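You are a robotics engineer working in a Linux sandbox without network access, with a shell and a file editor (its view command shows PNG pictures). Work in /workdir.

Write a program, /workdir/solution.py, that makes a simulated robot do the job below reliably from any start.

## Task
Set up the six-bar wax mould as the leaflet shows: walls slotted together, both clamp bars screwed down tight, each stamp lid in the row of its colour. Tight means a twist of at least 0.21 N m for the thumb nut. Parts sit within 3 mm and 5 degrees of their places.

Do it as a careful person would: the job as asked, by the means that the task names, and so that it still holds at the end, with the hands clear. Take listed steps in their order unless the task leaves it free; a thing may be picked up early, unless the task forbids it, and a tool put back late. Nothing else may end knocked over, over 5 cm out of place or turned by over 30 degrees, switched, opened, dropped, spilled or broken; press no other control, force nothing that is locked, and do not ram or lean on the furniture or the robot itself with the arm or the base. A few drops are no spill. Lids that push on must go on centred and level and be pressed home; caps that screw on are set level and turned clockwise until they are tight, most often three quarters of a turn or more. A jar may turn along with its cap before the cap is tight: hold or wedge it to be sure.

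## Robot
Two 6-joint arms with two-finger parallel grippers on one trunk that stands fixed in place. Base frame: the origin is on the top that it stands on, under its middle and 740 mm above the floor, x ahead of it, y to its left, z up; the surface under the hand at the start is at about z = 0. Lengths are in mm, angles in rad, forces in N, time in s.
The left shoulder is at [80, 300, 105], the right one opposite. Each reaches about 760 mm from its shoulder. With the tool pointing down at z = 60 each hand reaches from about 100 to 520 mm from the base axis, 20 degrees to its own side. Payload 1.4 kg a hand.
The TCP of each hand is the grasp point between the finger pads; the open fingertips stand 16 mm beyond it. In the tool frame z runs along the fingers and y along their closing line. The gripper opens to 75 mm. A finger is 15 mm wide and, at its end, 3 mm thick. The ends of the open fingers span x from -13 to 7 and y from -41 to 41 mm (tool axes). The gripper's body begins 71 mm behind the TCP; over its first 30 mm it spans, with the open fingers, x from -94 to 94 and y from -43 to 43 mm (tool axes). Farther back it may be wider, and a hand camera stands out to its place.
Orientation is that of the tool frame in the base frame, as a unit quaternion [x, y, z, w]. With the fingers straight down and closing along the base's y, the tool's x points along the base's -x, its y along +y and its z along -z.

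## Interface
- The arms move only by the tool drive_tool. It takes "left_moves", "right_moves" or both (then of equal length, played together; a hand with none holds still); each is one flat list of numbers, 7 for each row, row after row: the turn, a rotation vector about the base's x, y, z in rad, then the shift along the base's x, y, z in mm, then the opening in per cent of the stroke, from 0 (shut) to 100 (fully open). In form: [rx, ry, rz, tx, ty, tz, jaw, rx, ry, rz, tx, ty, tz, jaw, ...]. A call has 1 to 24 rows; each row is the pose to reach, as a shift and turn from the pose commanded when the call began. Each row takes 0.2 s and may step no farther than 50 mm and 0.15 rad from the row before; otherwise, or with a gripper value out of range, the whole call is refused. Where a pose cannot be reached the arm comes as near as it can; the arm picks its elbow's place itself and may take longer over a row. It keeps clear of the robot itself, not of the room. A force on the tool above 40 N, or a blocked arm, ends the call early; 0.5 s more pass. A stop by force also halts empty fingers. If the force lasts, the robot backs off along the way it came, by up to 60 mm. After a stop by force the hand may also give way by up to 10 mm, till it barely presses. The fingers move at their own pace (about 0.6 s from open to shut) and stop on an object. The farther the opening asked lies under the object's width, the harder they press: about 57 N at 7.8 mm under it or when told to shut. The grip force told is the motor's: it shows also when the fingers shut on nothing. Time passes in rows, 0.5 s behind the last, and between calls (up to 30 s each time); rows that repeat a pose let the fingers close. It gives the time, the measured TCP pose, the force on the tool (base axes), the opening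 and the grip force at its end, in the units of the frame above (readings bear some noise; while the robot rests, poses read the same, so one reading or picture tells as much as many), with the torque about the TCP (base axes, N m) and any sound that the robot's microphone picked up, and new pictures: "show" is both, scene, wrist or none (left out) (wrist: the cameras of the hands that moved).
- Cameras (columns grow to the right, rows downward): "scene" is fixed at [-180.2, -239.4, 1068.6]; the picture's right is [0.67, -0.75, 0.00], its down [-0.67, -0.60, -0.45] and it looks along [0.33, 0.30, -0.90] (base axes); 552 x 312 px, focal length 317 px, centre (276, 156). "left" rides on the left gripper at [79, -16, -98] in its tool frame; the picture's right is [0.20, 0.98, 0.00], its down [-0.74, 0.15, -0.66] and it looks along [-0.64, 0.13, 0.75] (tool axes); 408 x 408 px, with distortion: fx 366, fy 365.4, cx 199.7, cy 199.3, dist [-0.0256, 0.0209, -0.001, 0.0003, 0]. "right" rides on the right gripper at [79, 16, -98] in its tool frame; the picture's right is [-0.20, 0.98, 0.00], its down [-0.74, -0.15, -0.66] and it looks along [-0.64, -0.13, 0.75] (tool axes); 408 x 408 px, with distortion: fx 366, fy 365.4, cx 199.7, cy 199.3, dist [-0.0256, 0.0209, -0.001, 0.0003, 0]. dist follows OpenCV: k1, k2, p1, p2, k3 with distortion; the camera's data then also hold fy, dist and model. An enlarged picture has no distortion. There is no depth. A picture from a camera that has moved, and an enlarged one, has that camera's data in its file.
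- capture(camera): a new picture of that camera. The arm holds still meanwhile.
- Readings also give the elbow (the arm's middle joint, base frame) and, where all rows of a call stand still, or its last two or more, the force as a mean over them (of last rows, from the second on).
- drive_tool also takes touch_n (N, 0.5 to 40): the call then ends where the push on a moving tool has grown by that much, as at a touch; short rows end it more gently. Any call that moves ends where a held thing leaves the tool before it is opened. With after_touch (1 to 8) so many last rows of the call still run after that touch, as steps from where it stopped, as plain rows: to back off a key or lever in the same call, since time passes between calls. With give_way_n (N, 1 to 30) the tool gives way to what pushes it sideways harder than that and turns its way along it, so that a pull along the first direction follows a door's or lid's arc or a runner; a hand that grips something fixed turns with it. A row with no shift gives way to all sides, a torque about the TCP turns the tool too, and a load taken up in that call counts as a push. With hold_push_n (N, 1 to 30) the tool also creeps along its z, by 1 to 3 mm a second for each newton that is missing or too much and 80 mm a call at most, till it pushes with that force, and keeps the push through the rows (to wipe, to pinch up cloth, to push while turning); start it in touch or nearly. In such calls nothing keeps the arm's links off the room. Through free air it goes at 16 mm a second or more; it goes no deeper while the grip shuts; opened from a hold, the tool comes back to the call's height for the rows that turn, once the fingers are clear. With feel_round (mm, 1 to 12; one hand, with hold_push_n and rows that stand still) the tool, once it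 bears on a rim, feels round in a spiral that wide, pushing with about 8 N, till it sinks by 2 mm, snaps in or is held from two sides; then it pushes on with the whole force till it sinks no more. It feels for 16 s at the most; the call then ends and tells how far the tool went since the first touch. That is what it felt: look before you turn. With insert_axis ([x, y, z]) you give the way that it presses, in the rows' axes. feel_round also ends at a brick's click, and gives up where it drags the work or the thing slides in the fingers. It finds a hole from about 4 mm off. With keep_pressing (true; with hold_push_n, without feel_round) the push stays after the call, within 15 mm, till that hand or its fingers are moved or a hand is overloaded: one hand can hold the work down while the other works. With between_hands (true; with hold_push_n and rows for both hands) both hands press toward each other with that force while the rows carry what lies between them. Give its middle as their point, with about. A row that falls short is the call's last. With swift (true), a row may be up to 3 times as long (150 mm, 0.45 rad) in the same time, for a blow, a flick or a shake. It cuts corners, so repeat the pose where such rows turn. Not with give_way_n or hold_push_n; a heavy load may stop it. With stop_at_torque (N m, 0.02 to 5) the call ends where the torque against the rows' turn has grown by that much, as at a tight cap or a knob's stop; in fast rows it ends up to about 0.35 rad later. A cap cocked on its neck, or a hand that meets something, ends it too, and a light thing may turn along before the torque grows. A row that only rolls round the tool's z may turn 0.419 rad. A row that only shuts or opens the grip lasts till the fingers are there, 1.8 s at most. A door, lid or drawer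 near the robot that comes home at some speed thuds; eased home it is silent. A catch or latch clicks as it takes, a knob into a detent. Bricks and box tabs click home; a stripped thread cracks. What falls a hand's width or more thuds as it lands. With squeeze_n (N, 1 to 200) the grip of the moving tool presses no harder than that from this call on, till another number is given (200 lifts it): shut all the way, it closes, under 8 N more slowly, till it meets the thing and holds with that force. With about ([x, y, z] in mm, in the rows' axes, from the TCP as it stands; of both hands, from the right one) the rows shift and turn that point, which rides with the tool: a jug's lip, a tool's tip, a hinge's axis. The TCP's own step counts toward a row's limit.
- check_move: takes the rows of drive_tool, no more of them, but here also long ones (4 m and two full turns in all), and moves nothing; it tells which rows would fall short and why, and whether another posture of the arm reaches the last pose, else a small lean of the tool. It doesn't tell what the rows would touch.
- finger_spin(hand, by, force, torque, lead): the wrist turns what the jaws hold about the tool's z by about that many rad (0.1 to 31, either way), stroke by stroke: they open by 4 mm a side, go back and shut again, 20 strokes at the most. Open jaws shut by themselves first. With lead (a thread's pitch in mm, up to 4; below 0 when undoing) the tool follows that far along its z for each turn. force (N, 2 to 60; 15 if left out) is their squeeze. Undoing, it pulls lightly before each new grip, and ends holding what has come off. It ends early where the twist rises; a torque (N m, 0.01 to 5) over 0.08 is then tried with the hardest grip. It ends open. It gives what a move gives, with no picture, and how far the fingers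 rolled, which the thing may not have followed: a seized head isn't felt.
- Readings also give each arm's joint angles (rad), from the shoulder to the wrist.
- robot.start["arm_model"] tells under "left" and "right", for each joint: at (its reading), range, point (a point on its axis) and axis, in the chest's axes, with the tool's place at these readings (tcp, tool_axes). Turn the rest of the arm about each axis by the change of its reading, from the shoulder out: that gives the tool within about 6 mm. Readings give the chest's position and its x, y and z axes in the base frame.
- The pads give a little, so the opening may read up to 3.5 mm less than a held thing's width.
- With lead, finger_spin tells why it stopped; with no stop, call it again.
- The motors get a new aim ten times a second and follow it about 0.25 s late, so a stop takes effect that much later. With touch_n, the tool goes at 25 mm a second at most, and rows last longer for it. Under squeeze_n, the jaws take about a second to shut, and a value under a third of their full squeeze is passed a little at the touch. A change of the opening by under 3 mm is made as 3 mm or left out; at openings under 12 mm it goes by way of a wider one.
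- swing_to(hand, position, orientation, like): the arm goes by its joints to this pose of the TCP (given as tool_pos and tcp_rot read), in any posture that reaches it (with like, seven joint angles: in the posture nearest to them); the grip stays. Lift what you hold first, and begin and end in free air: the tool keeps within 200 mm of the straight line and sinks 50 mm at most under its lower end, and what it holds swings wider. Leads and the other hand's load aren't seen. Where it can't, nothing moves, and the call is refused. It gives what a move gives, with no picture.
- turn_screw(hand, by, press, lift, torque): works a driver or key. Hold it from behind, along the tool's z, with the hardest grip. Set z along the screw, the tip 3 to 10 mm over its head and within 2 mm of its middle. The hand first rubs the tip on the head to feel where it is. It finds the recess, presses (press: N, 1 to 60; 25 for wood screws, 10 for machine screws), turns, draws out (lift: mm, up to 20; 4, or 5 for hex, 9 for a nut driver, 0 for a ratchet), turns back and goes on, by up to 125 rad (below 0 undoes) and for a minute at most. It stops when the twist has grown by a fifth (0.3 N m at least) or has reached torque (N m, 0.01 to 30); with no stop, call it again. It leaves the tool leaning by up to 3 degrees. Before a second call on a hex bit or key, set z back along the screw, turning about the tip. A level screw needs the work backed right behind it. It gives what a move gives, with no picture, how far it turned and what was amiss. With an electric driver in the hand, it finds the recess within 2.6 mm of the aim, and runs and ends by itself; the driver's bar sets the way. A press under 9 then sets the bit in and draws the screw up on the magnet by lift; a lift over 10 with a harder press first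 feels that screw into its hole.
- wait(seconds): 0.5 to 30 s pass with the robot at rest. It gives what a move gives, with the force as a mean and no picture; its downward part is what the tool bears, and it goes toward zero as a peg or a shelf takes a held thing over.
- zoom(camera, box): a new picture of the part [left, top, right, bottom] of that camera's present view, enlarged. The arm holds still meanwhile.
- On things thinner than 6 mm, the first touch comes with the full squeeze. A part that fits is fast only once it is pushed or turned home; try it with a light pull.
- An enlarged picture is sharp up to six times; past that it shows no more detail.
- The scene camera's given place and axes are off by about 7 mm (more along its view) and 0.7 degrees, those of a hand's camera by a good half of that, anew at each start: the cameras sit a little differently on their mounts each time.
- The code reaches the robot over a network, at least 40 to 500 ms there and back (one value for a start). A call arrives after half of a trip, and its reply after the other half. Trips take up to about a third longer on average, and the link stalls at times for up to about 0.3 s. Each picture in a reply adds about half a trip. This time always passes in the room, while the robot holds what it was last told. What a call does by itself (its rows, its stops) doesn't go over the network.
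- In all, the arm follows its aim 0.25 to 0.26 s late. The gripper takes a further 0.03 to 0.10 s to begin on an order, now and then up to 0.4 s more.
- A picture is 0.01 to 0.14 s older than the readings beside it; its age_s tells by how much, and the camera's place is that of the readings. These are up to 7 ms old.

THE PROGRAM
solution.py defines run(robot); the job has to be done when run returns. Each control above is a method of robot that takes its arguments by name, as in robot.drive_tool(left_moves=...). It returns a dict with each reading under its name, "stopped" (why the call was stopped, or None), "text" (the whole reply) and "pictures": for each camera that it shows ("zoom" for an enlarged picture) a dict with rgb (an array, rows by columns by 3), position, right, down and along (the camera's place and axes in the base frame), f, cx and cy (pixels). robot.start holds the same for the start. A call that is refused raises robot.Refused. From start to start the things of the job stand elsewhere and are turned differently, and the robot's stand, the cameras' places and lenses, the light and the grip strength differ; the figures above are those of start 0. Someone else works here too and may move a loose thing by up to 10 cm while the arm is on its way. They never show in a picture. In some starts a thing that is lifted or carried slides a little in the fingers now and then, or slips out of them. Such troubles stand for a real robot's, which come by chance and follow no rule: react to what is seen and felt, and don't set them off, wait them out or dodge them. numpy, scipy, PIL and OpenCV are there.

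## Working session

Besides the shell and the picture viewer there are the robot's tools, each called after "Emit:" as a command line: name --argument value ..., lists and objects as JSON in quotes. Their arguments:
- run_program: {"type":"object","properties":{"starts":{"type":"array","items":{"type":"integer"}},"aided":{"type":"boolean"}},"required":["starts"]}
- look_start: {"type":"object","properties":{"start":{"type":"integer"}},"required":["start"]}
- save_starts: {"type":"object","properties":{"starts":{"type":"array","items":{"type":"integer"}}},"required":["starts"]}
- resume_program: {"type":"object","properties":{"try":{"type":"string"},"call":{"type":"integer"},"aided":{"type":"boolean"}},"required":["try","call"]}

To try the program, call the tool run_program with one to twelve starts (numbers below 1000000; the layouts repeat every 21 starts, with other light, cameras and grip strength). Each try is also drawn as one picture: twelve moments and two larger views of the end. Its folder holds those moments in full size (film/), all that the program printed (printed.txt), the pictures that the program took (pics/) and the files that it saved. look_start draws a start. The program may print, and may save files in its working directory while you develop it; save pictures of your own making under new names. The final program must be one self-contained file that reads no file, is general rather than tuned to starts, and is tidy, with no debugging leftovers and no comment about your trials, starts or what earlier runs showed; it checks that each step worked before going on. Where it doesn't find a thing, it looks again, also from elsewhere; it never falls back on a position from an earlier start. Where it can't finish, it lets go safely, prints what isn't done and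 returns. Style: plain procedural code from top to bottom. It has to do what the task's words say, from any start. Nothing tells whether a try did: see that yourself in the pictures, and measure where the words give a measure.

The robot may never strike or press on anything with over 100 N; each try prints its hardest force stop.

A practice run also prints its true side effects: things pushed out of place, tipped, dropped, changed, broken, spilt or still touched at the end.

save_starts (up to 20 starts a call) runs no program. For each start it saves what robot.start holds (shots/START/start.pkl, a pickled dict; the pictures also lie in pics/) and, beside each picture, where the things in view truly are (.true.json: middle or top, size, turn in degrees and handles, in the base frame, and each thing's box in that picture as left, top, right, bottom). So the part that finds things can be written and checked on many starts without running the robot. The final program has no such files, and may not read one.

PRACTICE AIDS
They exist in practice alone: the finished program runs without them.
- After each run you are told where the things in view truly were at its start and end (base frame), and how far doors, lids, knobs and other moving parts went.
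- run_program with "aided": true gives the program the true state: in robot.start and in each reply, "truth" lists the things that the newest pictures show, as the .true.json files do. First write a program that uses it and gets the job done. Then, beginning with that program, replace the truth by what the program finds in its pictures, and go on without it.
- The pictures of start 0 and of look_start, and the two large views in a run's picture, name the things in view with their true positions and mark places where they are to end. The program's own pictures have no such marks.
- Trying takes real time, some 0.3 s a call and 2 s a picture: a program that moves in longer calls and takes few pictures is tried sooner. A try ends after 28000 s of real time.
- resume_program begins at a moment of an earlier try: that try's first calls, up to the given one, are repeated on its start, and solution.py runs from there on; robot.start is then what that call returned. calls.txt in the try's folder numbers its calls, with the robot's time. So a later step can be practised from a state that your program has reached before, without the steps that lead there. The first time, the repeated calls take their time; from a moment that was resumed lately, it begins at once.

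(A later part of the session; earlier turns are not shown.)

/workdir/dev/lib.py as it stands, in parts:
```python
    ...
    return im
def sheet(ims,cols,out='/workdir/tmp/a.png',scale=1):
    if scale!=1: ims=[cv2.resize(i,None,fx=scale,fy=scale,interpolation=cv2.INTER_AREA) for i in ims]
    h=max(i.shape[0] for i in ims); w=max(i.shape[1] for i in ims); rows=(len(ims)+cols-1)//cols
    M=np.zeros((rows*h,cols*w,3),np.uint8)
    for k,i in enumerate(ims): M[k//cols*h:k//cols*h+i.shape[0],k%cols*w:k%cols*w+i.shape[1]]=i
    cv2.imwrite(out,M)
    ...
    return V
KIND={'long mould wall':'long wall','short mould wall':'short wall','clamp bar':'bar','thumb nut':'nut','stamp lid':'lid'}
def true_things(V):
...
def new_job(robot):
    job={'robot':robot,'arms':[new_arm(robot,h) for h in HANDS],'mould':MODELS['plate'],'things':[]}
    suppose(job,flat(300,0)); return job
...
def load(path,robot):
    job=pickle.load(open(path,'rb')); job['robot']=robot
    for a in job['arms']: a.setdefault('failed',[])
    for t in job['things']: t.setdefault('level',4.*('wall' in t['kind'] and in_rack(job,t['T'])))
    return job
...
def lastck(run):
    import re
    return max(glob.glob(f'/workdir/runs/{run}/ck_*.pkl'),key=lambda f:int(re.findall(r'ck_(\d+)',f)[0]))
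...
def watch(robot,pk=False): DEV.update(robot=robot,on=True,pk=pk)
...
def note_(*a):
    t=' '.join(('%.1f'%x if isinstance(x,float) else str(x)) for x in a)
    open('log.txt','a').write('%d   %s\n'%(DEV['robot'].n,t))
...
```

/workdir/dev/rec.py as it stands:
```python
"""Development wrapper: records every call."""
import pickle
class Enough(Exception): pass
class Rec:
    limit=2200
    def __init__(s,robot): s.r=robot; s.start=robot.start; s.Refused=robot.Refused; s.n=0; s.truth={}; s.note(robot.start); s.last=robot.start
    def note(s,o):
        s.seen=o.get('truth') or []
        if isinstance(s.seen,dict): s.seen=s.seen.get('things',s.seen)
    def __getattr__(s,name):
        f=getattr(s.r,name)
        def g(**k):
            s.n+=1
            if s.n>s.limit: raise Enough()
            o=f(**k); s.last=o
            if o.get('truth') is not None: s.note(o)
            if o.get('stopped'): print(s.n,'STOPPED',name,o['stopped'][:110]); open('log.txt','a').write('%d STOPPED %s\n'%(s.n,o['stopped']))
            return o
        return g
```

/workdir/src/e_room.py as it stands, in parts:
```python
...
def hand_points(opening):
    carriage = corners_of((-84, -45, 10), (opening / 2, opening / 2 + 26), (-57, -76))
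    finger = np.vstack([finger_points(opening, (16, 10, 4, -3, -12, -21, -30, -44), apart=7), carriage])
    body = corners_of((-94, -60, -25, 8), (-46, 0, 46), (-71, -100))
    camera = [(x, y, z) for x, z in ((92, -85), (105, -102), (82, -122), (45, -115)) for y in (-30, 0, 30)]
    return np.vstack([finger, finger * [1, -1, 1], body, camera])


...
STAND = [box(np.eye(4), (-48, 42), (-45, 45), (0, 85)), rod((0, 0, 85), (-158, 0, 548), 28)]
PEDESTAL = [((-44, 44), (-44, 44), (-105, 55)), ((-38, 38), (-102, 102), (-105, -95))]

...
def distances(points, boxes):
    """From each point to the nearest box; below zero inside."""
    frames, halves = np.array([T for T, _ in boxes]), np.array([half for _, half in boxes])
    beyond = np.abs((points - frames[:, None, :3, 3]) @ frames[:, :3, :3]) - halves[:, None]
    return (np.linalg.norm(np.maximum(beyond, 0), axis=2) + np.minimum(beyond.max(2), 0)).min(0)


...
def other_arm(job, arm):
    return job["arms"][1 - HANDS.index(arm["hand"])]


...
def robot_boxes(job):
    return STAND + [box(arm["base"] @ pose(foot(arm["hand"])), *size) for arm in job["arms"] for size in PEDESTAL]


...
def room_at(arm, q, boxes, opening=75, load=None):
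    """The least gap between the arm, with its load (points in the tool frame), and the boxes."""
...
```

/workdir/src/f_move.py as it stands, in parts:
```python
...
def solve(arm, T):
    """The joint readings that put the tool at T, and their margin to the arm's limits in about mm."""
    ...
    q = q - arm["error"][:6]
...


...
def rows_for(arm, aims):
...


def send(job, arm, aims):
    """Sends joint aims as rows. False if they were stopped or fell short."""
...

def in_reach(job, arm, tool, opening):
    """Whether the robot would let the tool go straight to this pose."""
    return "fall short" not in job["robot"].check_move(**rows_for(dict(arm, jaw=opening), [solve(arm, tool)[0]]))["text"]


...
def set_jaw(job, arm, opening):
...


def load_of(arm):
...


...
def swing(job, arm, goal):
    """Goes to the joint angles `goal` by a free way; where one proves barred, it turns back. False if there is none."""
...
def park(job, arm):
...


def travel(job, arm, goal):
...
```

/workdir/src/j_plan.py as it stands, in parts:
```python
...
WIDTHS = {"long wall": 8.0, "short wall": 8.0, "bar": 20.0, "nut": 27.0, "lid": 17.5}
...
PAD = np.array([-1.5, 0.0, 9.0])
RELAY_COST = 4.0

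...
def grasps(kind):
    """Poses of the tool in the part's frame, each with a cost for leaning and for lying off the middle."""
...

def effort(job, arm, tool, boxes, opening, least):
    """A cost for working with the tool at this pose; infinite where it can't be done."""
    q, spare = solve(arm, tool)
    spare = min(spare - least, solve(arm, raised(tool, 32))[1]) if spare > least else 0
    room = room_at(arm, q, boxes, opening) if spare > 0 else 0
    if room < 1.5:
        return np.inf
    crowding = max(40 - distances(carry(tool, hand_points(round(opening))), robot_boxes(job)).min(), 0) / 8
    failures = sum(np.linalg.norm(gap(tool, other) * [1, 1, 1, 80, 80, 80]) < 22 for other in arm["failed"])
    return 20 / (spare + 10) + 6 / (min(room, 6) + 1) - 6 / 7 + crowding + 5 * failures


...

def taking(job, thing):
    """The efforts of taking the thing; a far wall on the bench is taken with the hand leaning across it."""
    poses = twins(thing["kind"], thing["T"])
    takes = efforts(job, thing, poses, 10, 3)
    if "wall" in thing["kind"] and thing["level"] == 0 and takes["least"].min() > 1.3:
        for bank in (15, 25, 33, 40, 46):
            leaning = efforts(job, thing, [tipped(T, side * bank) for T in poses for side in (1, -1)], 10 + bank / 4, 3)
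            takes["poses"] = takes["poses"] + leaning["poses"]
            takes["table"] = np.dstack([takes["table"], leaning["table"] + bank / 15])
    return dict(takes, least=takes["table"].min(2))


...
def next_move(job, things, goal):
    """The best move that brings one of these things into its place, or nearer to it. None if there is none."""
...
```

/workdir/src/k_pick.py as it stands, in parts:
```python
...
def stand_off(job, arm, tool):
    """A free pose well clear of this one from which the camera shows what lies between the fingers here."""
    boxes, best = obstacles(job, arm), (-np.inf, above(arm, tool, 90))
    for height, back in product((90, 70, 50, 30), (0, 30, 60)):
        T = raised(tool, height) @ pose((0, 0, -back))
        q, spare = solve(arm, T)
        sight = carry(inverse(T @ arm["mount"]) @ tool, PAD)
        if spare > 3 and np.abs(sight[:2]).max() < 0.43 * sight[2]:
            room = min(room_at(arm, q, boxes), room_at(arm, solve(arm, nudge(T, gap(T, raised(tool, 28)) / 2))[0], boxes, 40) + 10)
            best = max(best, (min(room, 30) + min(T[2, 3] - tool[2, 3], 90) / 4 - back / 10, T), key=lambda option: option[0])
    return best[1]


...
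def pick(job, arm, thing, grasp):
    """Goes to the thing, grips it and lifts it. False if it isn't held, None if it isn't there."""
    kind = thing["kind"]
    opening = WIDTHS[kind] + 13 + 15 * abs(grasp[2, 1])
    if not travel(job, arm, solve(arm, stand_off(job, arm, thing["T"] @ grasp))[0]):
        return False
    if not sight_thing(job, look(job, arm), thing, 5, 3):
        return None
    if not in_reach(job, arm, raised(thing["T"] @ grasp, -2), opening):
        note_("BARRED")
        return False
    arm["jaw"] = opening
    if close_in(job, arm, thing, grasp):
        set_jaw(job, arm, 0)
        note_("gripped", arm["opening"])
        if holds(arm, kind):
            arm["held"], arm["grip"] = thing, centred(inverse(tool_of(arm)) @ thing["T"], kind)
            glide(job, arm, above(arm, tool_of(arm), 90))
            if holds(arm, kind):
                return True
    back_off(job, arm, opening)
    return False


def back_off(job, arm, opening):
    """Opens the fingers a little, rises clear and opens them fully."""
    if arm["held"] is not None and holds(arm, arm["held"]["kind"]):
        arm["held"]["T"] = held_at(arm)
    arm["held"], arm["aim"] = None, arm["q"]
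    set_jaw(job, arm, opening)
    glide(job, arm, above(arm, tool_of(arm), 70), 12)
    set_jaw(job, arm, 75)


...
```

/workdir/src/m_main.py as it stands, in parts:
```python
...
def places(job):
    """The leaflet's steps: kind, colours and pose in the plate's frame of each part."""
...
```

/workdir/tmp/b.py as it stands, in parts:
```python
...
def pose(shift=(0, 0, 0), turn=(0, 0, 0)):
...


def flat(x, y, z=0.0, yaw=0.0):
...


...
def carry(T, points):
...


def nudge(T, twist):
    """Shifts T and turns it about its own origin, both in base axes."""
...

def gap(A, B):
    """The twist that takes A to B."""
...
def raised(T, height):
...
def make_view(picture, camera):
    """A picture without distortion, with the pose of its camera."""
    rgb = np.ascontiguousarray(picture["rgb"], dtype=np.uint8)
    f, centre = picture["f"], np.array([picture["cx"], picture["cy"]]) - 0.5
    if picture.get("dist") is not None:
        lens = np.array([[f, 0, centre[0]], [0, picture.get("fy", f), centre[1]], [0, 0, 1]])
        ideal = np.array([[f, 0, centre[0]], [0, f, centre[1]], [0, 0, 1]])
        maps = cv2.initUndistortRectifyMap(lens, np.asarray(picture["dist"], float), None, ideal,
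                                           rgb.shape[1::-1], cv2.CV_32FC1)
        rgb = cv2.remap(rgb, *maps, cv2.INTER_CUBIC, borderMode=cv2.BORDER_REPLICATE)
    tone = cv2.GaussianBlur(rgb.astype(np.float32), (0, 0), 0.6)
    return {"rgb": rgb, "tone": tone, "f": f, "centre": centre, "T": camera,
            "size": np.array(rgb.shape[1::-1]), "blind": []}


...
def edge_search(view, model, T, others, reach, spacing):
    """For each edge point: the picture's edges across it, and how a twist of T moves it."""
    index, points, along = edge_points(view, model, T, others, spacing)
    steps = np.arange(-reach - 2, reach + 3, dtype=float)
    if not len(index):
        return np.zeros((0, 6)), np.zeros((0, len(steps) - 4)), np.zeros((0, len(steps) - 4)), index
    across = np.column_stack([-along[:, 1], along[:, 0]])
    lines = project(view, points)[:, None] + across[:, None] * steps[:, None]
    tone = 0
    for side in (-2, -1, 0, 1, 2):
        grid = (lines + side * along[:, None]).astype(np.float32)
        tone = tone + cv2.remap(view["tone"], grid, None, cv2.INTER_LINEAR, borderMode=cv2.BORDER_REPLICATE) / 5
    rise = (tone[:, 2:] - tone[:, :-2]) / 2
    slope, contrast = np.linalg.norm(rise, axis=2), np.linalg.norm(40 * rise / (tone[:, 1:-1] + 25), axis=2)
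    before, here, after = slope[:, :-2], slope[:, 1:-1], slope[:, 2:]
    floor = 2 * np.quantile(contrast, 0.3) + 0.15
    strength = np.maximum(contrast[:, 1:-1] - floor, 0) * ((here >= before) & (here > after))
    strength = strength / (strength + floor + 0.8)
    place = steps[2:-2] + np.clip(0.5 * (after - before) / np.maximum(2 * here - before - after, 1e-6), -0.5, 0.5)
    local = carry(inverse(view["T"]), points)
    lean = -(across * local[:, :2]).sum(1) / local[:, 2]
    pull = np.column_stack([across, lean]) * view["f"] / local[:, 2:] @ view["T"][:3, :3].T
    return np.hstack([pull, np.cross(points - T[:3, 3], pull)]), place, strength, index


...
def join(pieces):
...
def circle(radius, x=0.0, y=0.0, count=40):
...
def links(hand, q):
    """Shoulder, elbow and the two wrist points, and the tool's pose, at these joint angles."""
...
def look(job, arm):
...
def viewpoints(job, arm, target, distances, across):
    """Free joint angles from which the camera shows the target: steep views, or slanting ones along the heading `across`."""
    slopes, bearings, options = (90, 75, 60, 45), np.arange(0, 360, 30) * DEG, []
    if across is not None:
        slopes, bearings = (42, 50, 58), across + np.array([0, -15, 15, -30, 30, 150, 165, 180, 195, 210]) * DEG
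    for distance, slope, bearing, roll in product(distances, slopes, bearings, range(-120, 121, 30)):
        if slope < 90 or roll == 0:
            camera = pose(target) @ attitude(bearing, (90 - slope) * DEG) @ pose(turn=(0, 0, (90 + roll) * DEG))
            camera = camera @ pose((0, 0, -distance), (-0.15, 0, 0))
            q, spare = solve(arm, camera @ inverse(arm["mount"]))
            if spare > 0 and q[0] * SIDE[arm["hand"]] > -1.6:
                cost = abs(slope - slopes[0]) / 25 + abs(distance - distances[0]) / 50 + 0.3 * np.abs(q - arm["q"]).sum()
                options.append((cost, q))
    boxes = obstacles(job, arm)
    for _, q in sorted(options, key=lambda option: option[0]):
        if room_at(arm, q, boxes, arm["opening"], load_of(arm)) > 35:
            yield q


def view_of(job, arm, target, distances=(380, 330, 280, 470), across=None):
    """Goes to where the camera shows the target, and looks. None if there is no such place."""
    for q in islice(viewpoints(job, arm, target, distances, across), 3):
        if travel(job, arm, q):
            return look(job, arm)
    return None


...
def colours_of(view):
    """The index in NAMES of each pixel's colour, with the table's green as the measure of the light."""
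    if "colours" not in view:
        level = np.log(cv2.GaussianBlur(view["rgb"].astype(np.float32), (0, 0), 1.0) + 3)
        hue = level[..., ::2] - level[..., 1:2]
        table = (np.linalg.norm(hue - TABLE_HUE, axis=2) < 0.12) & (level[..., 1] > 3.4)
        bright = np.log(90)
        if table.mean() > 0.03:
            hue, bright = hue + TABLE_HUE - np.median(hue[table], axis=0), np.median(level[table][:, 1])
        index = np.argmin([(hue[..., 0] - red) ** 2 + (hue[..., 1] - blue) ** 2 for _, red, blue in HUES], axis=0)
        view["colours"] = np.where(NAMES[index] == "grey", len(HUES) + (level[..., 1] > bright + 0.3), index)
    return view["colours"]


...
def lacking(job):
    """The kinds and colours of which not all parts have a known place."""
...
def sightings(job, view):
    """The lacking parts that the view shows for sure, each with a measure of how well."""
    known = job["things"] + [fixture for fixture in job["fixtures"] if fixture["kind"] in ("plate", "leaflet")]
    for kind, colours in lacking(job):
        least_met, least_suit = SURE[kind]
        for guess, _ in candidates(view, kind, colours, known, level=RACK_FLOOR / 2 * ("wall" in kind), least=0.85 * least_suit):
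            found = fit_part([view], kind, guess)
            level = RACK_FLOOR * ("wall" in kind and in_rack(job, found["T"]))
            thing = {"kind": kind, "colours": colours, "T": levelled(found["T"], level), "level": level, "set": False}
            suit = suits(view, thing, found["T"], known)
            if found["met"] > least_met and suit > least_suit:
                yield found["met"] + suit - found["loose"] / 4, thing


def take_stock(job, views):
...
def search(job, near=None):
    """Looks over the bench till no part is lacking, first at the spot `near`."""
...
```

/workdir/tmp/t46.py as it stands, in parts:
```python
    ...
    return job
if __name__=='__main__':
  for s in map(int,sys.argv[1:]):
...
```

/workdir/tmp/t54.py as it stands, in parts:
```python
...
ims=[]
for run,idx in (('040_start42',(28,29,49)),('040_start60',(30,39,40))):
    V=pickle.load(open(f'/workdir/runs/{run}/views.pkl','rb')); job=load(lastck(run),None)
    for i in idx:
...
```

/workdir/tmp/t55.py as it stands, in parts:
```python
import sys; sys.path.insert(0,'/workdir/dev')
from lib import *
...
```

```bash
cd /workdir; cat > tmp/t56.py <<'E'
import sys,re,collections; sys.path.insert(0,'/workdir/dev')
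from lib import *
D=[]
for f in sorted(glob.glob('/workdir/runs/042_*/cm.pkl')): D+=pickle.load(open(f,'rb'))
C=collections.Counter((d[0],re.sub(r'(row [\d, ]+|-?[\d.]+,? ?)+','#',d[-1])[:150]) for d in D)
def verdict(t): return 'ok' if t.startswith('every') else 'alt' if 'another posture' in t else 'no'
if __name__=='__main__':
    for k,v in C.most_common(): print(v,k[0],k[1][30:])
    for lo in range(-15,70,5):
        c=collections.Counter(verdict(d[-1]) for d in D if lo<=d[2]<lo+5); print(lo,dict(c))
E
python3 tmp/t56.py
```

```text
358 left 
350 right 
258 right (#: joint #at its end (#is at the shoulder); short by #mm and #rad; another posture of the arm reaches the last pose)
241 left #: joint #at its end (#is at the shoulder); short by #mm and #rad; another posture of the arm reaches the last pose)
136 left #: the arm would meet the robot's body; short by #mm and #rad; no clear posture reaches the last pose from here; it does
135 right (#: the arm would meet the robot's body; short by #mm and #rad; no clear posture reaches the last pose from here; it doe
93 left #: joint #at its end (#is at the shoulder); short by #mm and #rad; no clear posture reaches the last pose from here; it 
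89 right (#: joint #at its end (#is at the shoulder); short by #mm and #rad; no clear posture reaches the last pose from here)
79 left #: joint #at its end (#is at the shoulder); short by #mm and #rad; no clear posture reaches the last pose from here)
78 right (#: joint #at its end (#is at the shoulder); short by #mm and #rad; no clear posture reaches the last pose from here; it
75 left #: the arm would meet the robot's body; short by #mm and #rad; no clear posture reaches the last pose from here)
59 right (#: the arm would meet the robot's body; short by #mm and #rad; no clear posture reaches the last pose from here)
32 right (#: the arm would meet the robot's body; short by #mm and #rad; another posture of the arm reaches the last pose)
31 left #: the arm would meet the robot's body; short by #mm and #rad; another posture of the arm reaches the last pose)
20 right (#: the arm would meet the other arm; short by #mm and #rad; no clear posture reaches the last pose from here)
16 left #: the arm would meet the other arm; short by #mm and #rad; no clear posture reaches the last pose from here)
11 right (#: the arm would meet the other arm; short by #mm and #rad; no clear posture reaches the last pose from here; it does w
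8 right (#: the arm would meet the other arm; short by #mm and #rad; another posture of the arm reaches the last pose)
6 left #: the arm would meet the other arm; short by #mm and #rad; no clear posture reaches the last pose from here; it does wi
5 left #: the arm would meet the other arm; short by #mm and #rad; another posture of the arm reaches the last pose)
-15 {'no': 176, 'ok': 21, 'alt': 15}
-10 {'no': 124, 'alt': 32, 'ok': 27}
-5 {'no': 146, 'alt': 32, 'ok': 46}
0 {'alt': 39, 'no': 113, 'ok': 36}
5 {'ok': 73, 'alt': 50, 'no': 68}
10 {'ok': 63, 'no': 59, 'alt': 44}
15 {'no': 38, 'ok': 54, 'alt': 56}
20 {'ok': 66, 'no': 29, 'alt': 40}
25 {'ok': 65, 'alt': 51, 'no': 24}
30 {'alt': 37, 'ok': 69, 'no': 15}
35 {'alt': 55, 'ok': 49, 'no': 4}
40 {'alt': 34, 'ok': 31}
45 {'alt': 20, 'ok': 29, 'no': 1}
50 {'alt': 20, 'ok': 23}
55 {'ok': 22, 'alt': 17}
60 {'ok': 21, 'alt': 16}
65 {'alt': 17, 'ok': 13}
```

```bash
cd /workdir; cat > tmp/t57.py <<'E'
import sys; sys.path.insert(0,'/workdir/tmp')
from t56 import *
from scipy.optimize import minimize
Y=np.array([verdict(d[-1])!='no' for d in D]); TT=[];BB=[]
for d in D:
    b,T=links(d[0],d[1]); M=np.diag([1,SIDE[d[0]],1,1.]); TT.append(M@T@M); BB.append(b*[1,SIDE[d[0]],1])
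TT=np.array(TT); BB=np.array(BB)
def cyl(P,c,R,H):
    r=np.linalg.norm(P[...,:2]-c,axis=-1)-R; z=P[...,2]-H
    return np.hypot(np.maximum(r,0),np.maximum(z,0))+np.minimum(np.maximum(r,z),0)
def cap(P,a,b,R):
    w=np.subtract(b,a); t=np.clip((P-a)@w/(w@w),0,1); return np.linalg.norm(P-a-t[...,None]*w,axis=-1)-R
def obst(P): return dict(stand=cyl(P,(0,0),50,45),mast=cap(P,(0,0,60),(-158,0,548),25),ped=cyl(P,(60,-300),35,140),own=cyl(P,(60,300),35,140),upper=cap(P,(69,-318,105),(57,-294,368),30))
if __name__=='__main__':
    hp=hand_points(40); G=dict(tip=hp[:,2]>-15,fin=(hp[:,2]<=-15)&(hp[:,2]>-50),car=np.isin(hp[:,2],(-57,-76)),body=np.isin(hp[:,2],(-71,-100)),cam=hp[:,0]>40)
    P=np.einsum('nij,kj->nki',TT[:,:3,:3],hp)+TT[:,None,:3,3]; F={}
    for o,d in obst(P).items():
        for g,m in G.items(): F[o,g]=d[:,m].min(1)
    sp=np.stack([BB[:,2],BB[:,3],BB[:,3]+50*TT[:,:3,2],(BB[:,1]+BB[:,2])/2,.25*BB[:,1]+.75*BB[:,2]],1)
    for o,d in obst(sp).items():
        F[o,'wrist']=d[:,:3].min(1); F[o,'fore']=d[:,3:].min(1)
    thr={k:np.quantile(v[Y],0.002) for k,v in F.items()}
    for o in ('stand','mast','ped','own','upper'): print(o,' '.join('%s %.0f(%d)'%(k[1],t,(F[k][~Y]<t).sum()) for k,t in thr.items() if k[0]==o))
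    m=np.min([F[k]-thr[k] for k in F],0); ks=list(F); am=np.argmin([F[k]-thr[k] for k in F],0)
    print((~Y).sum(),'unexplained',(m[~Y]>0).sum(),np.histogram(m[~Y],[0,5,10,15,20,30,50,200])[0])
    print(collections.Counter(ks[i] for i in am[~Y&(m>8)]).most_common(8))
E
python3 tmp/t57.py
```

```text
stand tip -2(31) fin 10(102) car 15(45) body 15(27) cam -3(9) wrist 79(23) fore 189(11)
mast tip 25(41) fin 18(71) car 4(40) body -3(14) cam -9(8) wrist 46(3) fore 48(0)
ped tip 42(61) fin 42(98) car 30(99) body 25(87) cam 16(3) wrist 86(86) fore 193(65)
own tip 47(42) fin 35(32) car 32(52) body 36(72) cam 16(11) wrist 87(46) fore 111(12)
upper tip 73(44) fin 64(85) car 45(86) body 42(86) cam 35(6) wrist 103(107) fore 162(58)
797 unexplained 359 [114  65  50  35  52  43   0]
[(('own', 'body'), 32), (('own', 'wrist'), 26), (('own', 'tip'), 17), (('stand', 'car'), 13), (('stand', 'fin'), 12), (('upper', 'wrist'), 11), (('ped', 'fore'), 9), (('mast', 'fin'), 8)]
```

```bash
cd /workdir; cat > tmp/t58.py <<'E'
import sys; sys.path.insert(0,'/workdir/tmp')
from t56 import *
S=[]
for h,q,r,rows,t in D:
    if t.startswith('every'): S+=[(h,rows[-1],0),(h,rows[-4],0)]; continue
    m=re.search(r'\(row (\d+): ([^;]*); short by ([\d.]+) mm and ([\d.]+) rad',t); i=int(m[1])-1
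    if 'joint' in m[2]: continue
    if i>0: S.append((h,rows[i-1],0))
    S.append((h,rows[i],1 if 'body' in m[2] else 2))
Y=np.array([s[2]==0 for s in S]); K=np.array([s[2] for s in S]); TT=[];BB=[]
for d in S:
    b,T=links(d[0],d[1]); M=np.diag([1,SIDE[d[0]],1,1.]); TT.append(M@T@M); BB.append(b*[1,SIDE[d[0]],1])
TT=np.array(TT); BB=np.array(BB)
def cyl(P,c,R,H):
    r=np.linalg.norm(P[...,:2]-c,axis=-1)-R; z=P[...,2]-H
    return np.hypot(np.maximum(r,0),np.maximum(z,0))+np.minimum(np.maximum(r,z),0)
def cap(P,a,b,R):
    w=np.subtract(b,a); t=np.clip((P-a)@w/(w@w),0,1); return np.linalg.norm(P-a-t[...,None]*w,axis=-1)-R
def obst(P): return dict(stand=cyl(P,(0,0),50,45),mast=cap(P,(0,0,60),(-158,0,548),25),ped=cyl(P,(60,-300),35,140),own=cyl(P,(60,300),35,140),upper=cap(P,(69,-318,105),(57,-294,368),30))
if __name__=='__main__':
    hp=hand_points(40); G=dict(tip=hp[:,2]>-15,fin=(hp[:,2]<=-15)&(hp[:,2]>-50),car=np.isin(hp[:,2],(-57,-76)),body=np.isin(hp[:,2],(-71,-100)),cam=hp[:,0]>40)
    P=np.einsum('nij,kj->nki',TT[:,:3,:3],hp)+TT[:,None,:3,3]; F={}
    for o,d in obst(P).items():
        for g,m in G.items(): F[o,g]=d[:,m].min(1)
    sp=np.stack([BB[:,2],BB[:,3],BB[:,3]+50*TT[:,:3,2],(BB[:,1]+BB[:,2])/2,.25*BB[:,1]+.75*BB[:,2]],1)
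    for o,d in obst(sp).items():
        F[o,'wrist']=d[:,:3].min(1); F[o,'fore']=d[:,3:].min(1)
    thr={k:np.quantile(v[Y],0.002) for k,v in F.items()}
    for o in ('stand','mast','ped','own','upper'): print(o,' '.join('%s %.0f(%d)'%(k[1],t,(F[k][~Y]<t).sum()) for k,t in thr.items() if k[0]==o))
    m=np.min([F[k]-thr[k] for k in F],0); ks=list(F); am=np.argmin([F[k]-thr[k] for k in F],0)
    print(Y.sum(),(~Y).sum(),'unexplained',(m[~Y]>0).sum(),np.histogram(m[~Y],[0,5,10,15,20,30,50,200])[0])
    print(collections.Counter(ks[i] for i in am[~Y&(m>8)]).most_common(8))
    im=np.full((620,1300,3),255,np.uint8)
    for T,k in zip(TT,K):
        p=carry(T,(-44,0,-60)); c=((200,200,200),(0,0,255),(255,0,0))[k]
        cv2.circle(im,(int(320-p[1]),int(330-p[0]*1.2)),2,c,-1); cv2.circle(im,(int(970-p[1]),int(500-p[2]*1.2)),2,c,-1)
    cv2.imwrite('/workdir/tmp/a.png',im)
E
python3 tmp/t58.py
```

```text
stand tip 3(8) fin 10(3) car 16(3) body 23(5) cam -3(3) wrist 94(5) fore 214(4)
mast tip 14(21) fin 14(36) car 6(47) body 5(48) cam -5(12) wrist 64(21) fore 51(0)
ped tip 23(7) fin 22(4) car 21(4) body 20(2) cam 48(1) wrist 95(9) fore 213(7)
own tip 61(4) fin 44(5) car 35(8) body 38(13) cam 15(3) wrist 84(5) fore 119(2)
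upper tip 45(15) fin 37(22) car 22(22) body 23(27) cam 55(3) wrist 89(21) fore 169(16)
1950 534 unexplained 354 [87 77 73 49 36 31  1]
[(('own', 'tip'), 21), (('own', 'body'), 21), (('stand', 'tip'), 19), (('mast', 'fin'), 14), (('mast', 'cam'), 12), (('own', 'fore'), 12), (('stand', 'fore'), 11), (('stand', 'fin'), 11)]
```

```bash
cd /workdir; cat > tmp/t59.py <<'E'
import sys; sys.path.insert(0,'/workdir/tmp')
from t58 import *
from scipy.optimize import least_squares
def seg(P,A,B):
    w=B-A; t=np.clip(((P-A)*w).sum(-1)/(w*w).sum(-1),0,1); return np.linalg.norm(P-A-t[...,None]*w,axis=-1)
H0=np.array([(0,0,5,12),(-20,25,-30,20),(-20,-25,-30,20),(-65,25,-65,25),(-65,-25,-65,25),(-10,25,-65,25),(-10,-25,-65,25),(-44,0,-110,35),(79,0,-98,20),(30,0,-110,10),(-44,0,-166,35)],float)
O0=np.array([(0,0,0,0,0,40,50),(0,0,60,-158,0,548,28),(60,-300,0,60,-300,110,45),(60,300,0,60,300,110,45),(69,-318,105,57,-294,368,35)],float)
x0=np.r_[H0.ravel(),O0.ravel(),35,35,35]
def gaps(x):
    H=x[:H0.size].reshape(-1,4); O=x[H0.size:H0.size+O0.size].reshape(-1,7)
    P=np.einsum('nij,kj->nki',TT[:,:3,:3],H[:,:3])+TT[:,None,:3,3]
    A=np.stack([BB[:,2],.5*BB[:,1]+.5*BB[:,2],.25*BB[:,1]+.75*BB[:,2]],1)
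    out=[np.hstack([seg(P,o[:3],o[3:6])-o[6]-H[:,3],seg(A,o[:3],o[3:6])-o[6]-x[[-2,-1,-1]]]) for o in O]
    out.append(np.hstack([seg(P,BB[:,None,0],BB[:,None,1])-x[-3]-H[:,3],np.full((len(P),3),999)]))
    return np.stack(out,1)
def res(x,tau):
    g=gaps(x).reshape(len(Y),-1); m=-tau*np.log(np.exp(-np.clip(g,-100,300)/tau).sum(1))
    z=np.where(Y,m,-m)/3
    return np.r_[np.sqrt(2*np.logaddexp(0,-z)),(x-x0)/25]
x=x0.copy()
for tau in (5,2):
    x=least_squares(res,x,args=(tau,),max_nfev=25,loss='soft_l1',f_scale=2).x
    g=gaps(x); m=g.min((1,2)); print('free wrong',(m[Y]<0).sum(),(m[Y]<-5).sum(),'hit wrong',(m[~Y]>0).sum(),(m[~Y]>8).sum())
print(x[:H0.size].reshape(-1,4).round()); print(x[H0.size:-3].reshape(-1,7).round(),x[-3:])
am=g.reshape(len(Y),-1).argmin(1); print(sorted(collections.Counter(divmod(int(a),g.shape[2]) for a in am[~Y]).items()))
for i in np.flatnonzero(~Y&(m>12))[:25]: print(K[i],'%d'%m[i],divmod(int(am[i]),g.shape[2]),S[i][1]*[SIDE[S[i][0]],1,1,1,SIDE[S[i][0]],SIDE[S[i][0]]],TT[i,:3,3].round())
E
time python3 tmp/t59.py
```

```text
free wrong 73 14 hit wrong 220 25
free wrong 97 15 hit wrong 167 15
[[  -2.  -35.    0.   16.]
 [  -4.   35.   -5.   19.]
 [ -40.  -56.  -31.    5.]
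 [ -74.   43.  -81.   31.]
 [ -79.  -61.  -58.    6.]
 [ -17.   32.  -65.   38.]
 [   3.  -53.  -48.   12.]
 [ -72.  -36. -105.   39.]
 [  79.  -16. -120.   23.]
 [  36.   -2. -107.   15.]
 [ -59.   14. -200.   48.]]
[[  -2.   -6.    2.    2.   -0.   30.   48.]
 [  14.   -4.   54. -168.   23.  543.   21.]
 [  57. -219.   30.   95. -286.   34.   36.]
 [  60.  300.    0.   63.  225.   32.   40.]
 [  62. -325.  105.   49. -290.  362.   51.]] [43.41 35.   34.71]
[((0, 0), 36), ((0, 1), 15), ((0, 2), 6), ((0, 3), 3), ((0, 5), 1), ((0, 6), 13), ((0, 8), 3), ((1, 0), 12), ((1, 1), 3), ((1, 2), 11), ((1, 3), 36), ((1, 4), 27), ((1, 5), 6), ((1, 6), 15), ((1, 7), 57), ((1, 8), 27), ((1, 9), 2), ((1, 10), 2), ((2, 0), 31), ((2, 1), 23), ((2, 2), 4), ((2, 3), 1), ((2, 4), 8), ((2, 5), 1), ((2, 6), 3), ((3, 0), 10), ((3, 1), 21), ((3, 2), 13), ((3, 3), 10), ((3, 4), 1), ((3, 5), 16), ((3, 6), 14), ((3, 8), 7), ((4, 3), 19), ((4, 4), 10), ((4, 5), 2), ((4, 6), 1), ((4, 7), 34), ((5, 3), 7), ((5, 4), 2), ((5, 5), 3), ((5, 6), 4), ((5, 8), 14)]
2 14 (4, 3) [-1.6   0.84  0.38  1.59 -0.25  0.1 ] [   0. -159.  185.]
2 18 (4, 7) [-1.47  0.92  0.38  1.55  0.37  0.85] [ 139. -186.  147.]
2 14 (4, 3) [-1.6   0.84  0.38  1.59 -0.25  0.1 ] [   1. -159.  185.]
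2 17 (4, 7) [-1.47  0.93  0.38  1.55  0.37  0.85] [ 138. -186.  147.]
1 12 (1, 6) [-1.94 -0.17  1.92  1.53  0.45  1.87] [ 16.  95. 140.]
2 14 (4, 3) [-1.47  0.81  0.51  1.45 -0.21 -0.46] [  93. -184.  166.]
1 14 (1, 10) [-1.82 -0.16  2.09  1.35  0.57 -0.47] [124. 119. 140.]
1 16 (1, 4) [-1.41 -0.15  2.38  0.79 -0.06 -0.07] [ 84. 104.  20.]
real	0m50.913s
user	0m52.624s
sys	0m2.975s
```

```bash
cd /workdir; cat > solution.py <<'E'
import sys; sys.path.insert(0,'/workdir/dev')
from lib import *
from rec import Rec
def run(robot):
    robot=Rec(robot); robot.limit=9999; watch(robot); job=new_job(robot); L,R=job['arms']; job['fixtures']=[]
    for a in (L,R): park(job,a)
    out=[]
    for a in (L,R):
        s=SIDE[a['hand']]
        swing(job,a,np.array([-1.1*s,0.2,1.25,1.3,0,0]))
        for jaw in (75,35):
            set_jaw(job,a,jaw)
            for xy in ((58,-173),(-2,-168),(32,155)):
                for tilt in range(-40,41,10):
                    g=grasps('nut')[(tilt+40)//5][0]
                    for head in range(0,360,15):
                        T=flat(*xy,0,head*DEG)@g; q,sp=solve(a,T)
                        if sp<0 or room_at(a,q,robot_boxes(job),35)<-8: continue
                        rows=list(np.linspace(a['aim'],q,12)[1:])
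                        out.append((a['hand'],jaw,xy,tilt,head,q,robot.check_move(**rows_for(a,rows))['text']))
        set_jaw(job,a,75); park(job,a)
    pickle.dump(out,open('cm.pkl','wb'))
E
cat > tmp/t60.py <<'E'
import sys,re; sys.path.insert(0,'/workdir/dev')
from lib import *
out=pickle.load(open(sys.argv[1],'rb')); tab={}
def verdict(t): return '+' if t.startswith('every') else 'a' if 'another posture' in t else '-'
for hand,jaw,xy,tilt,head,q,t in out:
    tab.setdefault((xy,hand),{}).setdefault(tilt,{}).setdefault(head,[]).append(verdict(t))
for k in sorted(tab):
    print(k)
    for t,l in tab[k].items(): print('  ',t,' '.join('%d%s'%(h,''.join(v)) for h,v in l.items()))
E
```

```text
(no output)
```

Emit:
run_program --starts '[53]' --aided true

```text
start 53: the program ran to its end; ended at 88 s after 882 calls; force stops 0; side effects: none; picture: runs/043_start53/film.png
truly, at the start (base frame, mm): long mould wall middle [376.0, 212.0, 21.0], turned 0.0 degrees; long mould wall middle [376.0, 248.0, 21.0], turned 0.0 degrees; long mould wall middle [376.0, 284.0, 21.0], turned 0.0 degrees; short mould wall middle [346.0, 503.0, 14.0], turned -144.0 degrees; short mould wall middle [376.0, 356.0, 18.0], turned 0.0 degrees; short mould wall middle [376.0, 392.0, 18.0], turned 0.0 degrees; short mould wall middle [376.0, 428.0, 18.0], turned 0.0 degrees; clamp bar middle [109.0, 67.0, 6.0], turned -98.0 degrees; clamp bar middle [221.0, -10.0, 6.0], turned -103.0 degrees; stamp lid middle [498.0, -257.0, 16.0], turned -98.0 degrees; stamp lid middle [244.0, -432.0, 16.0], turned 156.0 degrees; stamp lid middle [486.0, -500.0, 16.0], turned -20.0 degrees; stamp lid middle [254.0, -243.0, 16.0], turned 14.0 degrees; stamp lid middle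 [407.0, -236.0, 16.0], turned -82.0 degrees; stamp lid middle [368.0, -369.0, 16.0], turned -42.0 degrees; thumb nut middle [116.0, -184.0, 9.0], turned 134.0 degrees
truly, at the end (base frame, mm): long mould wall middle [376.0, 212.0, 21.0], turned 0.0 degrees; long mould wall middle [376.0, 248.0, 21.0], turned 0.0 degrees; long mould wall middle [376.0, 284.0, 21.0], turned 0.0 degrees; short mould wall middle [346.0, 503.0, 14.0], turned -144.0 degrees; short mould wall middle [376.0, 356.0, 18.0], turned 0.0 degrees; short mould wall middle [376.0, 392.0, 18.0], turned 0.0 degrees; short mould wall middle [376.0, 428.0, 18.0], turned 0.0 degrees; clamp bar middle [109.0, 67.0, 6.0], turned -98.0 degrees; clamp bar middle [221.0, -10.0, 6.0], turned -103.0 degrees; stamp lid middle [498.0, -257.0, 16.0], turned -98.0 degrees; stamp lid middle [244.0, -432.0, 16.0], turned 156.0 degrees; stamp lid middle [486.0, -500.0, 16.0], turned -20.0 degrees; stamp lid middle [254.0, -243.0, 16.0], turned 14.0 degrees; stamp lid middle [407.0, -236.0, 16.0], turned -82.0 degrees; stamp lid middle [368.0, -369.0, 16.0], turned -42.0 degrees; thumb nut middle [235.0, -318.0, 9.0], turned 122.0 degrees
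```

```bash
cd /workdir; python3 tmp/t60.py runs/043_start53/cm.pkl
```

```text
((-2, -168), 'left')
   -40 0-- 15--
   -30 0-- 15--
   -20 0-- 15--
   -10 0-- 15-- 345--
   0 0-- 15-- 330-- 345--
   10 0-- 15-+ 150a+ 165a+ 180a+ 195-+ 210-+ 225-+ 240-a 255-a 270-- 285-+ 300++ 315++ 330++ 345-a
   20 165a+ 180-+ 195-+ 210-+ 225-+ 240-+ 255-+ 270-- 285++ 300++ 315++ 330++
   30 180-- 195-- 210-+ 225-+ 240-+
   40 180-- 195-- 210-+ 225-+ 240--
((-2, -168), 'right')
   -40 0-- 15-- 30-+ 45-+ 135aa 150aa 165aa 345--
   -30 0-- 15-- 30-+ 45-+ 135aa 150aa 165aa 345--
   -20 0-- 15-- 30-+ 45-+ 60-a 75-- 135aa 150aa 165aa 180aa
   -10 0-- 15-- 30-+ 45-+ 60-+ 75-- 150aa 165aa 180aa 195aa 210-a 345--
   0 0-- 15-+ 30-+ 45-+ 60-+ 75-a 165aa 180aa 195-a 210-a 225-a 240-a
   10 0-- 15-+ 30-+ 45-+ 60-+ 75-+ 165aa 180aa 195-a 210-a 225-a
   20 15-a 30-a 45-+ 60-+ 75-+ 165++ 180-+ 195-+ 210-+
   30 30-a 45-a 60-+ 75-- 165-+ 180-- 195--
   40 165-- 180--
((32, 155), 'left')
   -40 0-- 15-- 30-- 180-a 195aa 210aa 300-+ 315++ 330-+ 345-+
   -30 0-- 15-- 30-- 165-a 180-a 195aa 210aa 300-+ 315++ 330-+ 345-+
   -20 0-- 15-- 135-- 150-- 165-a 180-a 195aa 210aa 270-- 300-+ 315-+ 330-+ 345-+
   -10 0-- 15-- 30-- 135-- 150-- 165-a 180-a 195aa 210aa 225-- 300++ 315-+ 330-+ 345-+
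   0 0-- 15-- 135-- 150-+ 165-- 180-- 195-a 210aa 300++ 315-+ 330-+ 345-+
   10 0-+ 15-- 150-+ 165-+ 180-- 195-+ 210++ 300-+ 315-- 330-+ 345-+
   20 0-+ 165-+ 180-- 195-- 210-- 300-- 315-- 330-+ 345-+
   30 180-- 195-- 210-- 300-- 315-- 330-+ 345-a
   40 195-- 210-- 315-- 330-a
((32, 155), 'right')
   -40 0-- 330-+ 345-+
   -30 0-- 330-+ 345-+
   -20 0-- 15-- 330-+ 345-+
   -10 0-- 15-- 345-+
   0 0-- 15-- 30-- 45-- 60-- 75-- 90-- 105-- 120-- 135-- 150-a 165-+ 180-+ 195-+ 210a+ 345-+
   10 0-- 15-- 30-- 45-- 60++ 75++ 90+- 105-- 120-- 135-- 150-+ 165-+ 180-- 195-- 345-+
   20 0-+ 15-- 30-+ 45++ 105-+ 120-- 135-+ 150-+ 165-+ 180-- 195-- 345-+
   30 15-+ 30a+ 45++ 105++ 120-+ 135-+ 150-+ 165-+ 180--
   40 105-- 120++ 135-+ 150-+ 165-+ 180--
((58, -173), 'left')
   -40 15-- 30--
   -30 0-- 15-- 30--
   -20 0-- 15-- 30--
   -10 0-- 15-- 30-- 150-- 165-- 180--
   0 0-- 15-- 165-- 180-- 195-- 210-- 330-- 345--
   10 0-- 15-- 165-- 180-- 195-- 210-- 225-- 240-- 255-- 270-- 285-- 300-- 315-- 330-- 345--
   20 0-- 180-- 195-- 210-- 225-- 240-- 255-- 270+- 285-- 300-- 315-- 330-- 345--
   30 0-- 180-- 195-- 210-- 225-- 240-- 255+- 315-- 330-- 345--
   40 180-- 195-- 210-- 225-- 240-- 255++ 315-- 330--
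((58, -173), 'right')
   -40 0-- 15-- 30-- 45++ 60++ 75a+ 150-- 165-- 180-- 330-- 345--
   -30 0-- 15-- 30-- 45-+ 60++ 75-+ 90aa 150-- 165-- 180-- 195-- 345--
   -20 0-- 15-- 30-- 45-- 135-- 150-- 165-- 180-- 195-- 210-- 345--
   -10 0-- 15-- 30-- 45-- 135-- 150-- 165-- 180-- 195-- 210-- 345--
   0 0-- 15-- 30-- 45-- 135-- 150-- 165-- 180-- 195-- 345--
   10 0-- 15-- 30-- 45-- 135-- 150-- 165-- 180-- 195-- 345--
   20 0-- 15-- 30-- 165-- 180--
   30 15-- 165--
   40 30--
```

```bash
cd /workdir; python3 - <<'E'
def sub(f,a,b):
    s=open(f).read(); assert s.count(a)==1,(f,a,s.count(a)); open(f,'w').write(s.replace(a,b))
sub('src/e_room.py','PEDESTAL = [((-44, 44), (-44, 44), (-105, 55)), ((-38, 38), (-102, 102), (-105, -95))]',
 'PEDESTAL = [((-42, 42), (-side, side), (-105, top)) for side, top in ((44, 55), (65, -55), (85, -75), (102, -95))]')
sub('src/f_move.py','''def in_reach(job, arm, tool, opening):
    """Whether the robot would let the tool go straight to this pose."""
    return "fall short" not in job["robot"].check_move(**rows_for(dict(arm, jaw=opening), [solve(arm, tool)[0]]))["text"]''',
'''def verdict(job, arm, tool):
    """What the robot says of taking the tool straight to this pose, with the fingers as they are."""
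    return job["robot"].check_move(**rows_for(arm, [solve(arm, tool)[0]]))["text"]''')
sub('src/f_move.py','''    arm["jaw"] = opening
    send(job, arm, [arm["aim"]] * 2)''','''    if arm["jaw"] != opening:
        arm["jaw"] = opening
        send(job, arm, [arm["aim"]] * 2)''')
K='src/k_pick.py'
sub(K,'''    opening = WIDTHS[kind] + 13 + 15 * abs(grasp[2, 1])
''','''    opening = WIDTHS[kind] + GAPE + 15 * abs(grasp[2, 1])
    set_jaw(job, arm, opening)
''')
sub(K,'''    if not in_reach(job, arm, raised(thing["T"] @ grasp, -2), opening):
        note_("BARRED")
        return False
    arm["jaw"] = opening
''','''    if "fall short" in verdict(job, arm, thing["T"] @ grasp):
        note_("BARRED")
        return False
''')
sub(K,'''    """Opens the fingers a little, rises clear and opens them fully."""''','''    """Opens the fingers a little and rises clear."""''')
sub(K,'''70), 12)
    set_jaw(job, arm, 75)
''','''70), 12)
''')
sub(K,'room = min(room_at(arm, q, boxes), room_at(arm, solve(arm, nudge(T, gap(T, raised(tool, 28)) / 2))[0], boxes, 40) + 10)',
 'halfway = solve(arm, nudge(T, gap(T, raised(tool, 28)) / 2))[0]\n            room = min(room_at(arm, q, boxes, arm["jaw"]), room_at(arm, halfway, boxes, arm["jaw"]) + 10)')
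for f in (K,'src/m_main.py'):
    s=open(f).read(); s=s.replace('] + 13','] + GAPE'); open(f,'w').write(s)
J='src/j_plan.py'
sub(J,'RELAY_COST = 4.0','GAPE, RELAY_COST = 12.0, 4.0')
sub(J,'''    crowding = max(40 - distances(carry(tool, hand_points(round(opening))), robot_boxes(job)).min(), 0) / 8
''','')
sub(J,'6 / 7 + crowding + 5 * failures','6 / 7 + crowding(job, tool, opening) / 8 + 5 * failures')
sub(J,'def effort(job','''def crowding(job, tool, opening):
    """By how much the hand is nearer to the robot's body than is surely allowed."""
    return max(40 - distances(carry(tool, hand_points(round(opening))), robot_boxes(job)).min(), 0)


def effort(job''')
sub(J,'def taking(job','''def strike_refused(job, kind, takes):
    """Asks the robot about the best grasps that come near its body, till it has allowed a few for each arm."""
    for arm, table in zip(job["arms"], takes["table"]):
        costs, allowed = table + [[cost] for _, cost in grasps(kind)], 0
        for index, twin in np.argwhere(np.isfinite(costs))[np.argsort(costs[np.isfinite(costs)])]:
            tool = takes["poses"][twin] @ grasps(kind)[index][0]
            near = crowding(job, tool, WIDTHS[kind] + GAPE) > 0
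            if near and allowed < 8:
                park(job, other_arm(job, arm))
                set_jaw(job, arm, WIDTHS[kind] + GAPE)
            if near and (allowed >= 8 or "no clear posture" in verdict(job, arm, raised(tool, -1))):
                table[index, twin] = np.inf
            else:
                allowed += 1


def taking(job''')
sub(J,'''    return dict(takes, least=takes["table"].min(2))''','''    strike_refused(job, thing["kind"], takes)
    return dict(takes, least=takes["table"].min(2))''')
sub('src/g_sight.py','''        if travel(job, arm, q):
            return look(job, arm)''','''        if travel(job, arm, q):
            set_jaw(job, arm, 75)
            return look(job, arm)''')
sub('src/g_sight.py','room_at(arm, q, boxes, arm["opening"], load_of(arm)) > 35','room_at(arm, q, boxes) > 35')
sub('src/i_survey.py','if found["met"] > least_met and suit > least_suit:','if suit > least_suit and found["met"] > least_met - min(suit - least_suit, 0.18):')
sub('src/b_fit.py','''    tone = cv2.GaussianBlur(rgb.astype(np.float32), (0, 0), 0.6)
    return {"rgb": rgb, "tone": tone, "f": f, "centre": centre, "T": camera,
            "size": np.array(rgb.shape[1::-1]), "blind": []}''','''    return {"rgb": rgb, "f": f, "centre": centre, "T": camera, "size": np.array(rgb.shape[1::-1]), "blind": []}''')
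sub('src/b_fit.py','''    tone = 0
    for side''','''    smooth, tone = cv2.GaussianBlur(view["rgb"].astype(np.float32), (0, 0), 0.6), 0
    for side''')
sub('src/b_fit.py','cv2.remap(view["tone"], grid','cv2.remap(smooth, grid')
sub('src/h_spot.py','bright + 0.3), index)','bright + 0.3), index).astype(np.uint8)')
E
grep -n "view_of\|set_jaw" src/*.py | cut -c1-140; python3 dev/build.py tmp/b.py
```

```text
src/f_move.py:172:def set_jaw(job, arm, opening):
src/g_sight.py:82:def view_of(job, arm, target, distances=(380, 330, 280, 470), across=None):
src/g_sight.py:86:            set_jaw(job, arm, 75)
src/i_survey.py:28:    views = (view_of(job, arm, carry(job["plate"], (x, y, 0))) for x, y in ((0, 0), (-30, 50), (20, -80)))
src/i_survey.py:37:        view = view_of(job, arm, (x, y, 0), (520, 450, 380))
src/i_survey.py:70:        view = view_of(job, job["arms"][0 if target[1] >= 0 else 1], target)
src/i_survey.py:123:    views = chain((view_of(job, arm, near, (300, 350, 250, 420)) for arm in arms), tour(job, near=near, margin=40))
src/j_plan.py:71:                set_jaw(job, arm, WIDTHS[kind] + GAPE)
src/k_pick.py:96:    set_jaw(job, arm, opening)
src/k_pick.py:105:        set_jaw(job, arm, 0)
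src/k_pick.py:121:    set_jaw(job, arm, opening)
src/l_place.py:155:            set_jaw(job, arm, 39)
src/l_place.py:157:            set_jaw(job, arm, 0)
src/m_main.py:10:        view = view_of(job, arm, carry(place, (0, 0, 10)), (distance, 270, 340), yaw_of(place) + 90 * DEG)
unused: ['lean_of'] twice: []
1774 lines; longest 139
```

```bash
cd /workdir; sed -i 's/allowed < 8/allowed < 16/; s/allowed >= 8/allowed >= 16/' src/j_plan.py; cat > tmp/t61.py <<'E'
import sys; sys.path.insert(0,'/workdir/dev')
import lib; from lib import *
lib.strike_refused=lambda *a:None
job=load(lastck('040_start42'),None)
W=[t for t in job['things'] if t['kind']=='short wall' and t['level']==0][0]
m=next_move(job,[W],places(job)[5][2]); g=m['grasp']
print(m['cost'],m['relay'],m['arm']['hand'],g[:3,3],'tilt',np.arcsin(-g[2,0])/DEG,'bank',np.arcsin(g[2,1])/DEG)
for run in ('040_start42','040_start60'):
    V=pickle.load(open(f'/workdir/runs/{run}/views.pkl','rb')); job=load(lastck(run),None); job['things']=[]
    for v in V: v['arm']=job['arms'][HANDS.index(v['arm']['hand'])]
    t0=time.time() if 0 else 0
    take_stock(job,V); print(run,lacking(job),[(t['kind'][:2],t['T'][:2,3].round().tolist()) for t in job['things']])
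E
time python3 tmp/t61.py
```

```text
1.6949979753872082 False left [-33.78  -0.    28.49] tilt 4.999999999999998 bank 0.0
040_start42 [] [('nu', [409.0, -146.0]), ('li', [457.0, -48.0]), ('nu', [227.0, -42.0]), ('li', [568.0, -175.0]), ('li', [112.0, 105.0]), ('li', [63.0, -141.0]), ('li', [332.0, -61.0]), ('li', [299.0, -276.0]), ('sh', [187.0, 478.0]), ('ba', [198.0, 192.0]), ('sh', [368.0, 591.0]), ('lo', [368.0, 483.0]), ('lo', [368.0, 447.0]), ('lo', [367.0, 412.0]), ('ba', [244.0, 183.0]), ('sh', [416.0, 727.0]), ('sh', [517.0, 246.0])]
040_start60 [] [('li', [131.0, 123.0]), ('li', [224.0, -19.0]), ('li', [222.0, -165.0]), ('li', [639.0, -65.0]), ('nu', [336.0, 20.0]), ('li', [345.0, -155.0]), ('sh', [379.0, 616.0]), ('li', [507.0, -22.0]), ('lo', [375.0, 509.0]), ('ba', [126.0, 465.0]), ('lo', [375.0, 545.0]), ('lo', [377.0, 579.0]), ('nu', [145.0, 306.0]), ('ba', [252.0, 235.0]), ('sh', [376.0, 726.0]), ('sh', [376.0, 690.0]), ('sh', [468.0, 838.0])]
real	0m38.233s
user	0m56.008s
sys	0m1.125s
```

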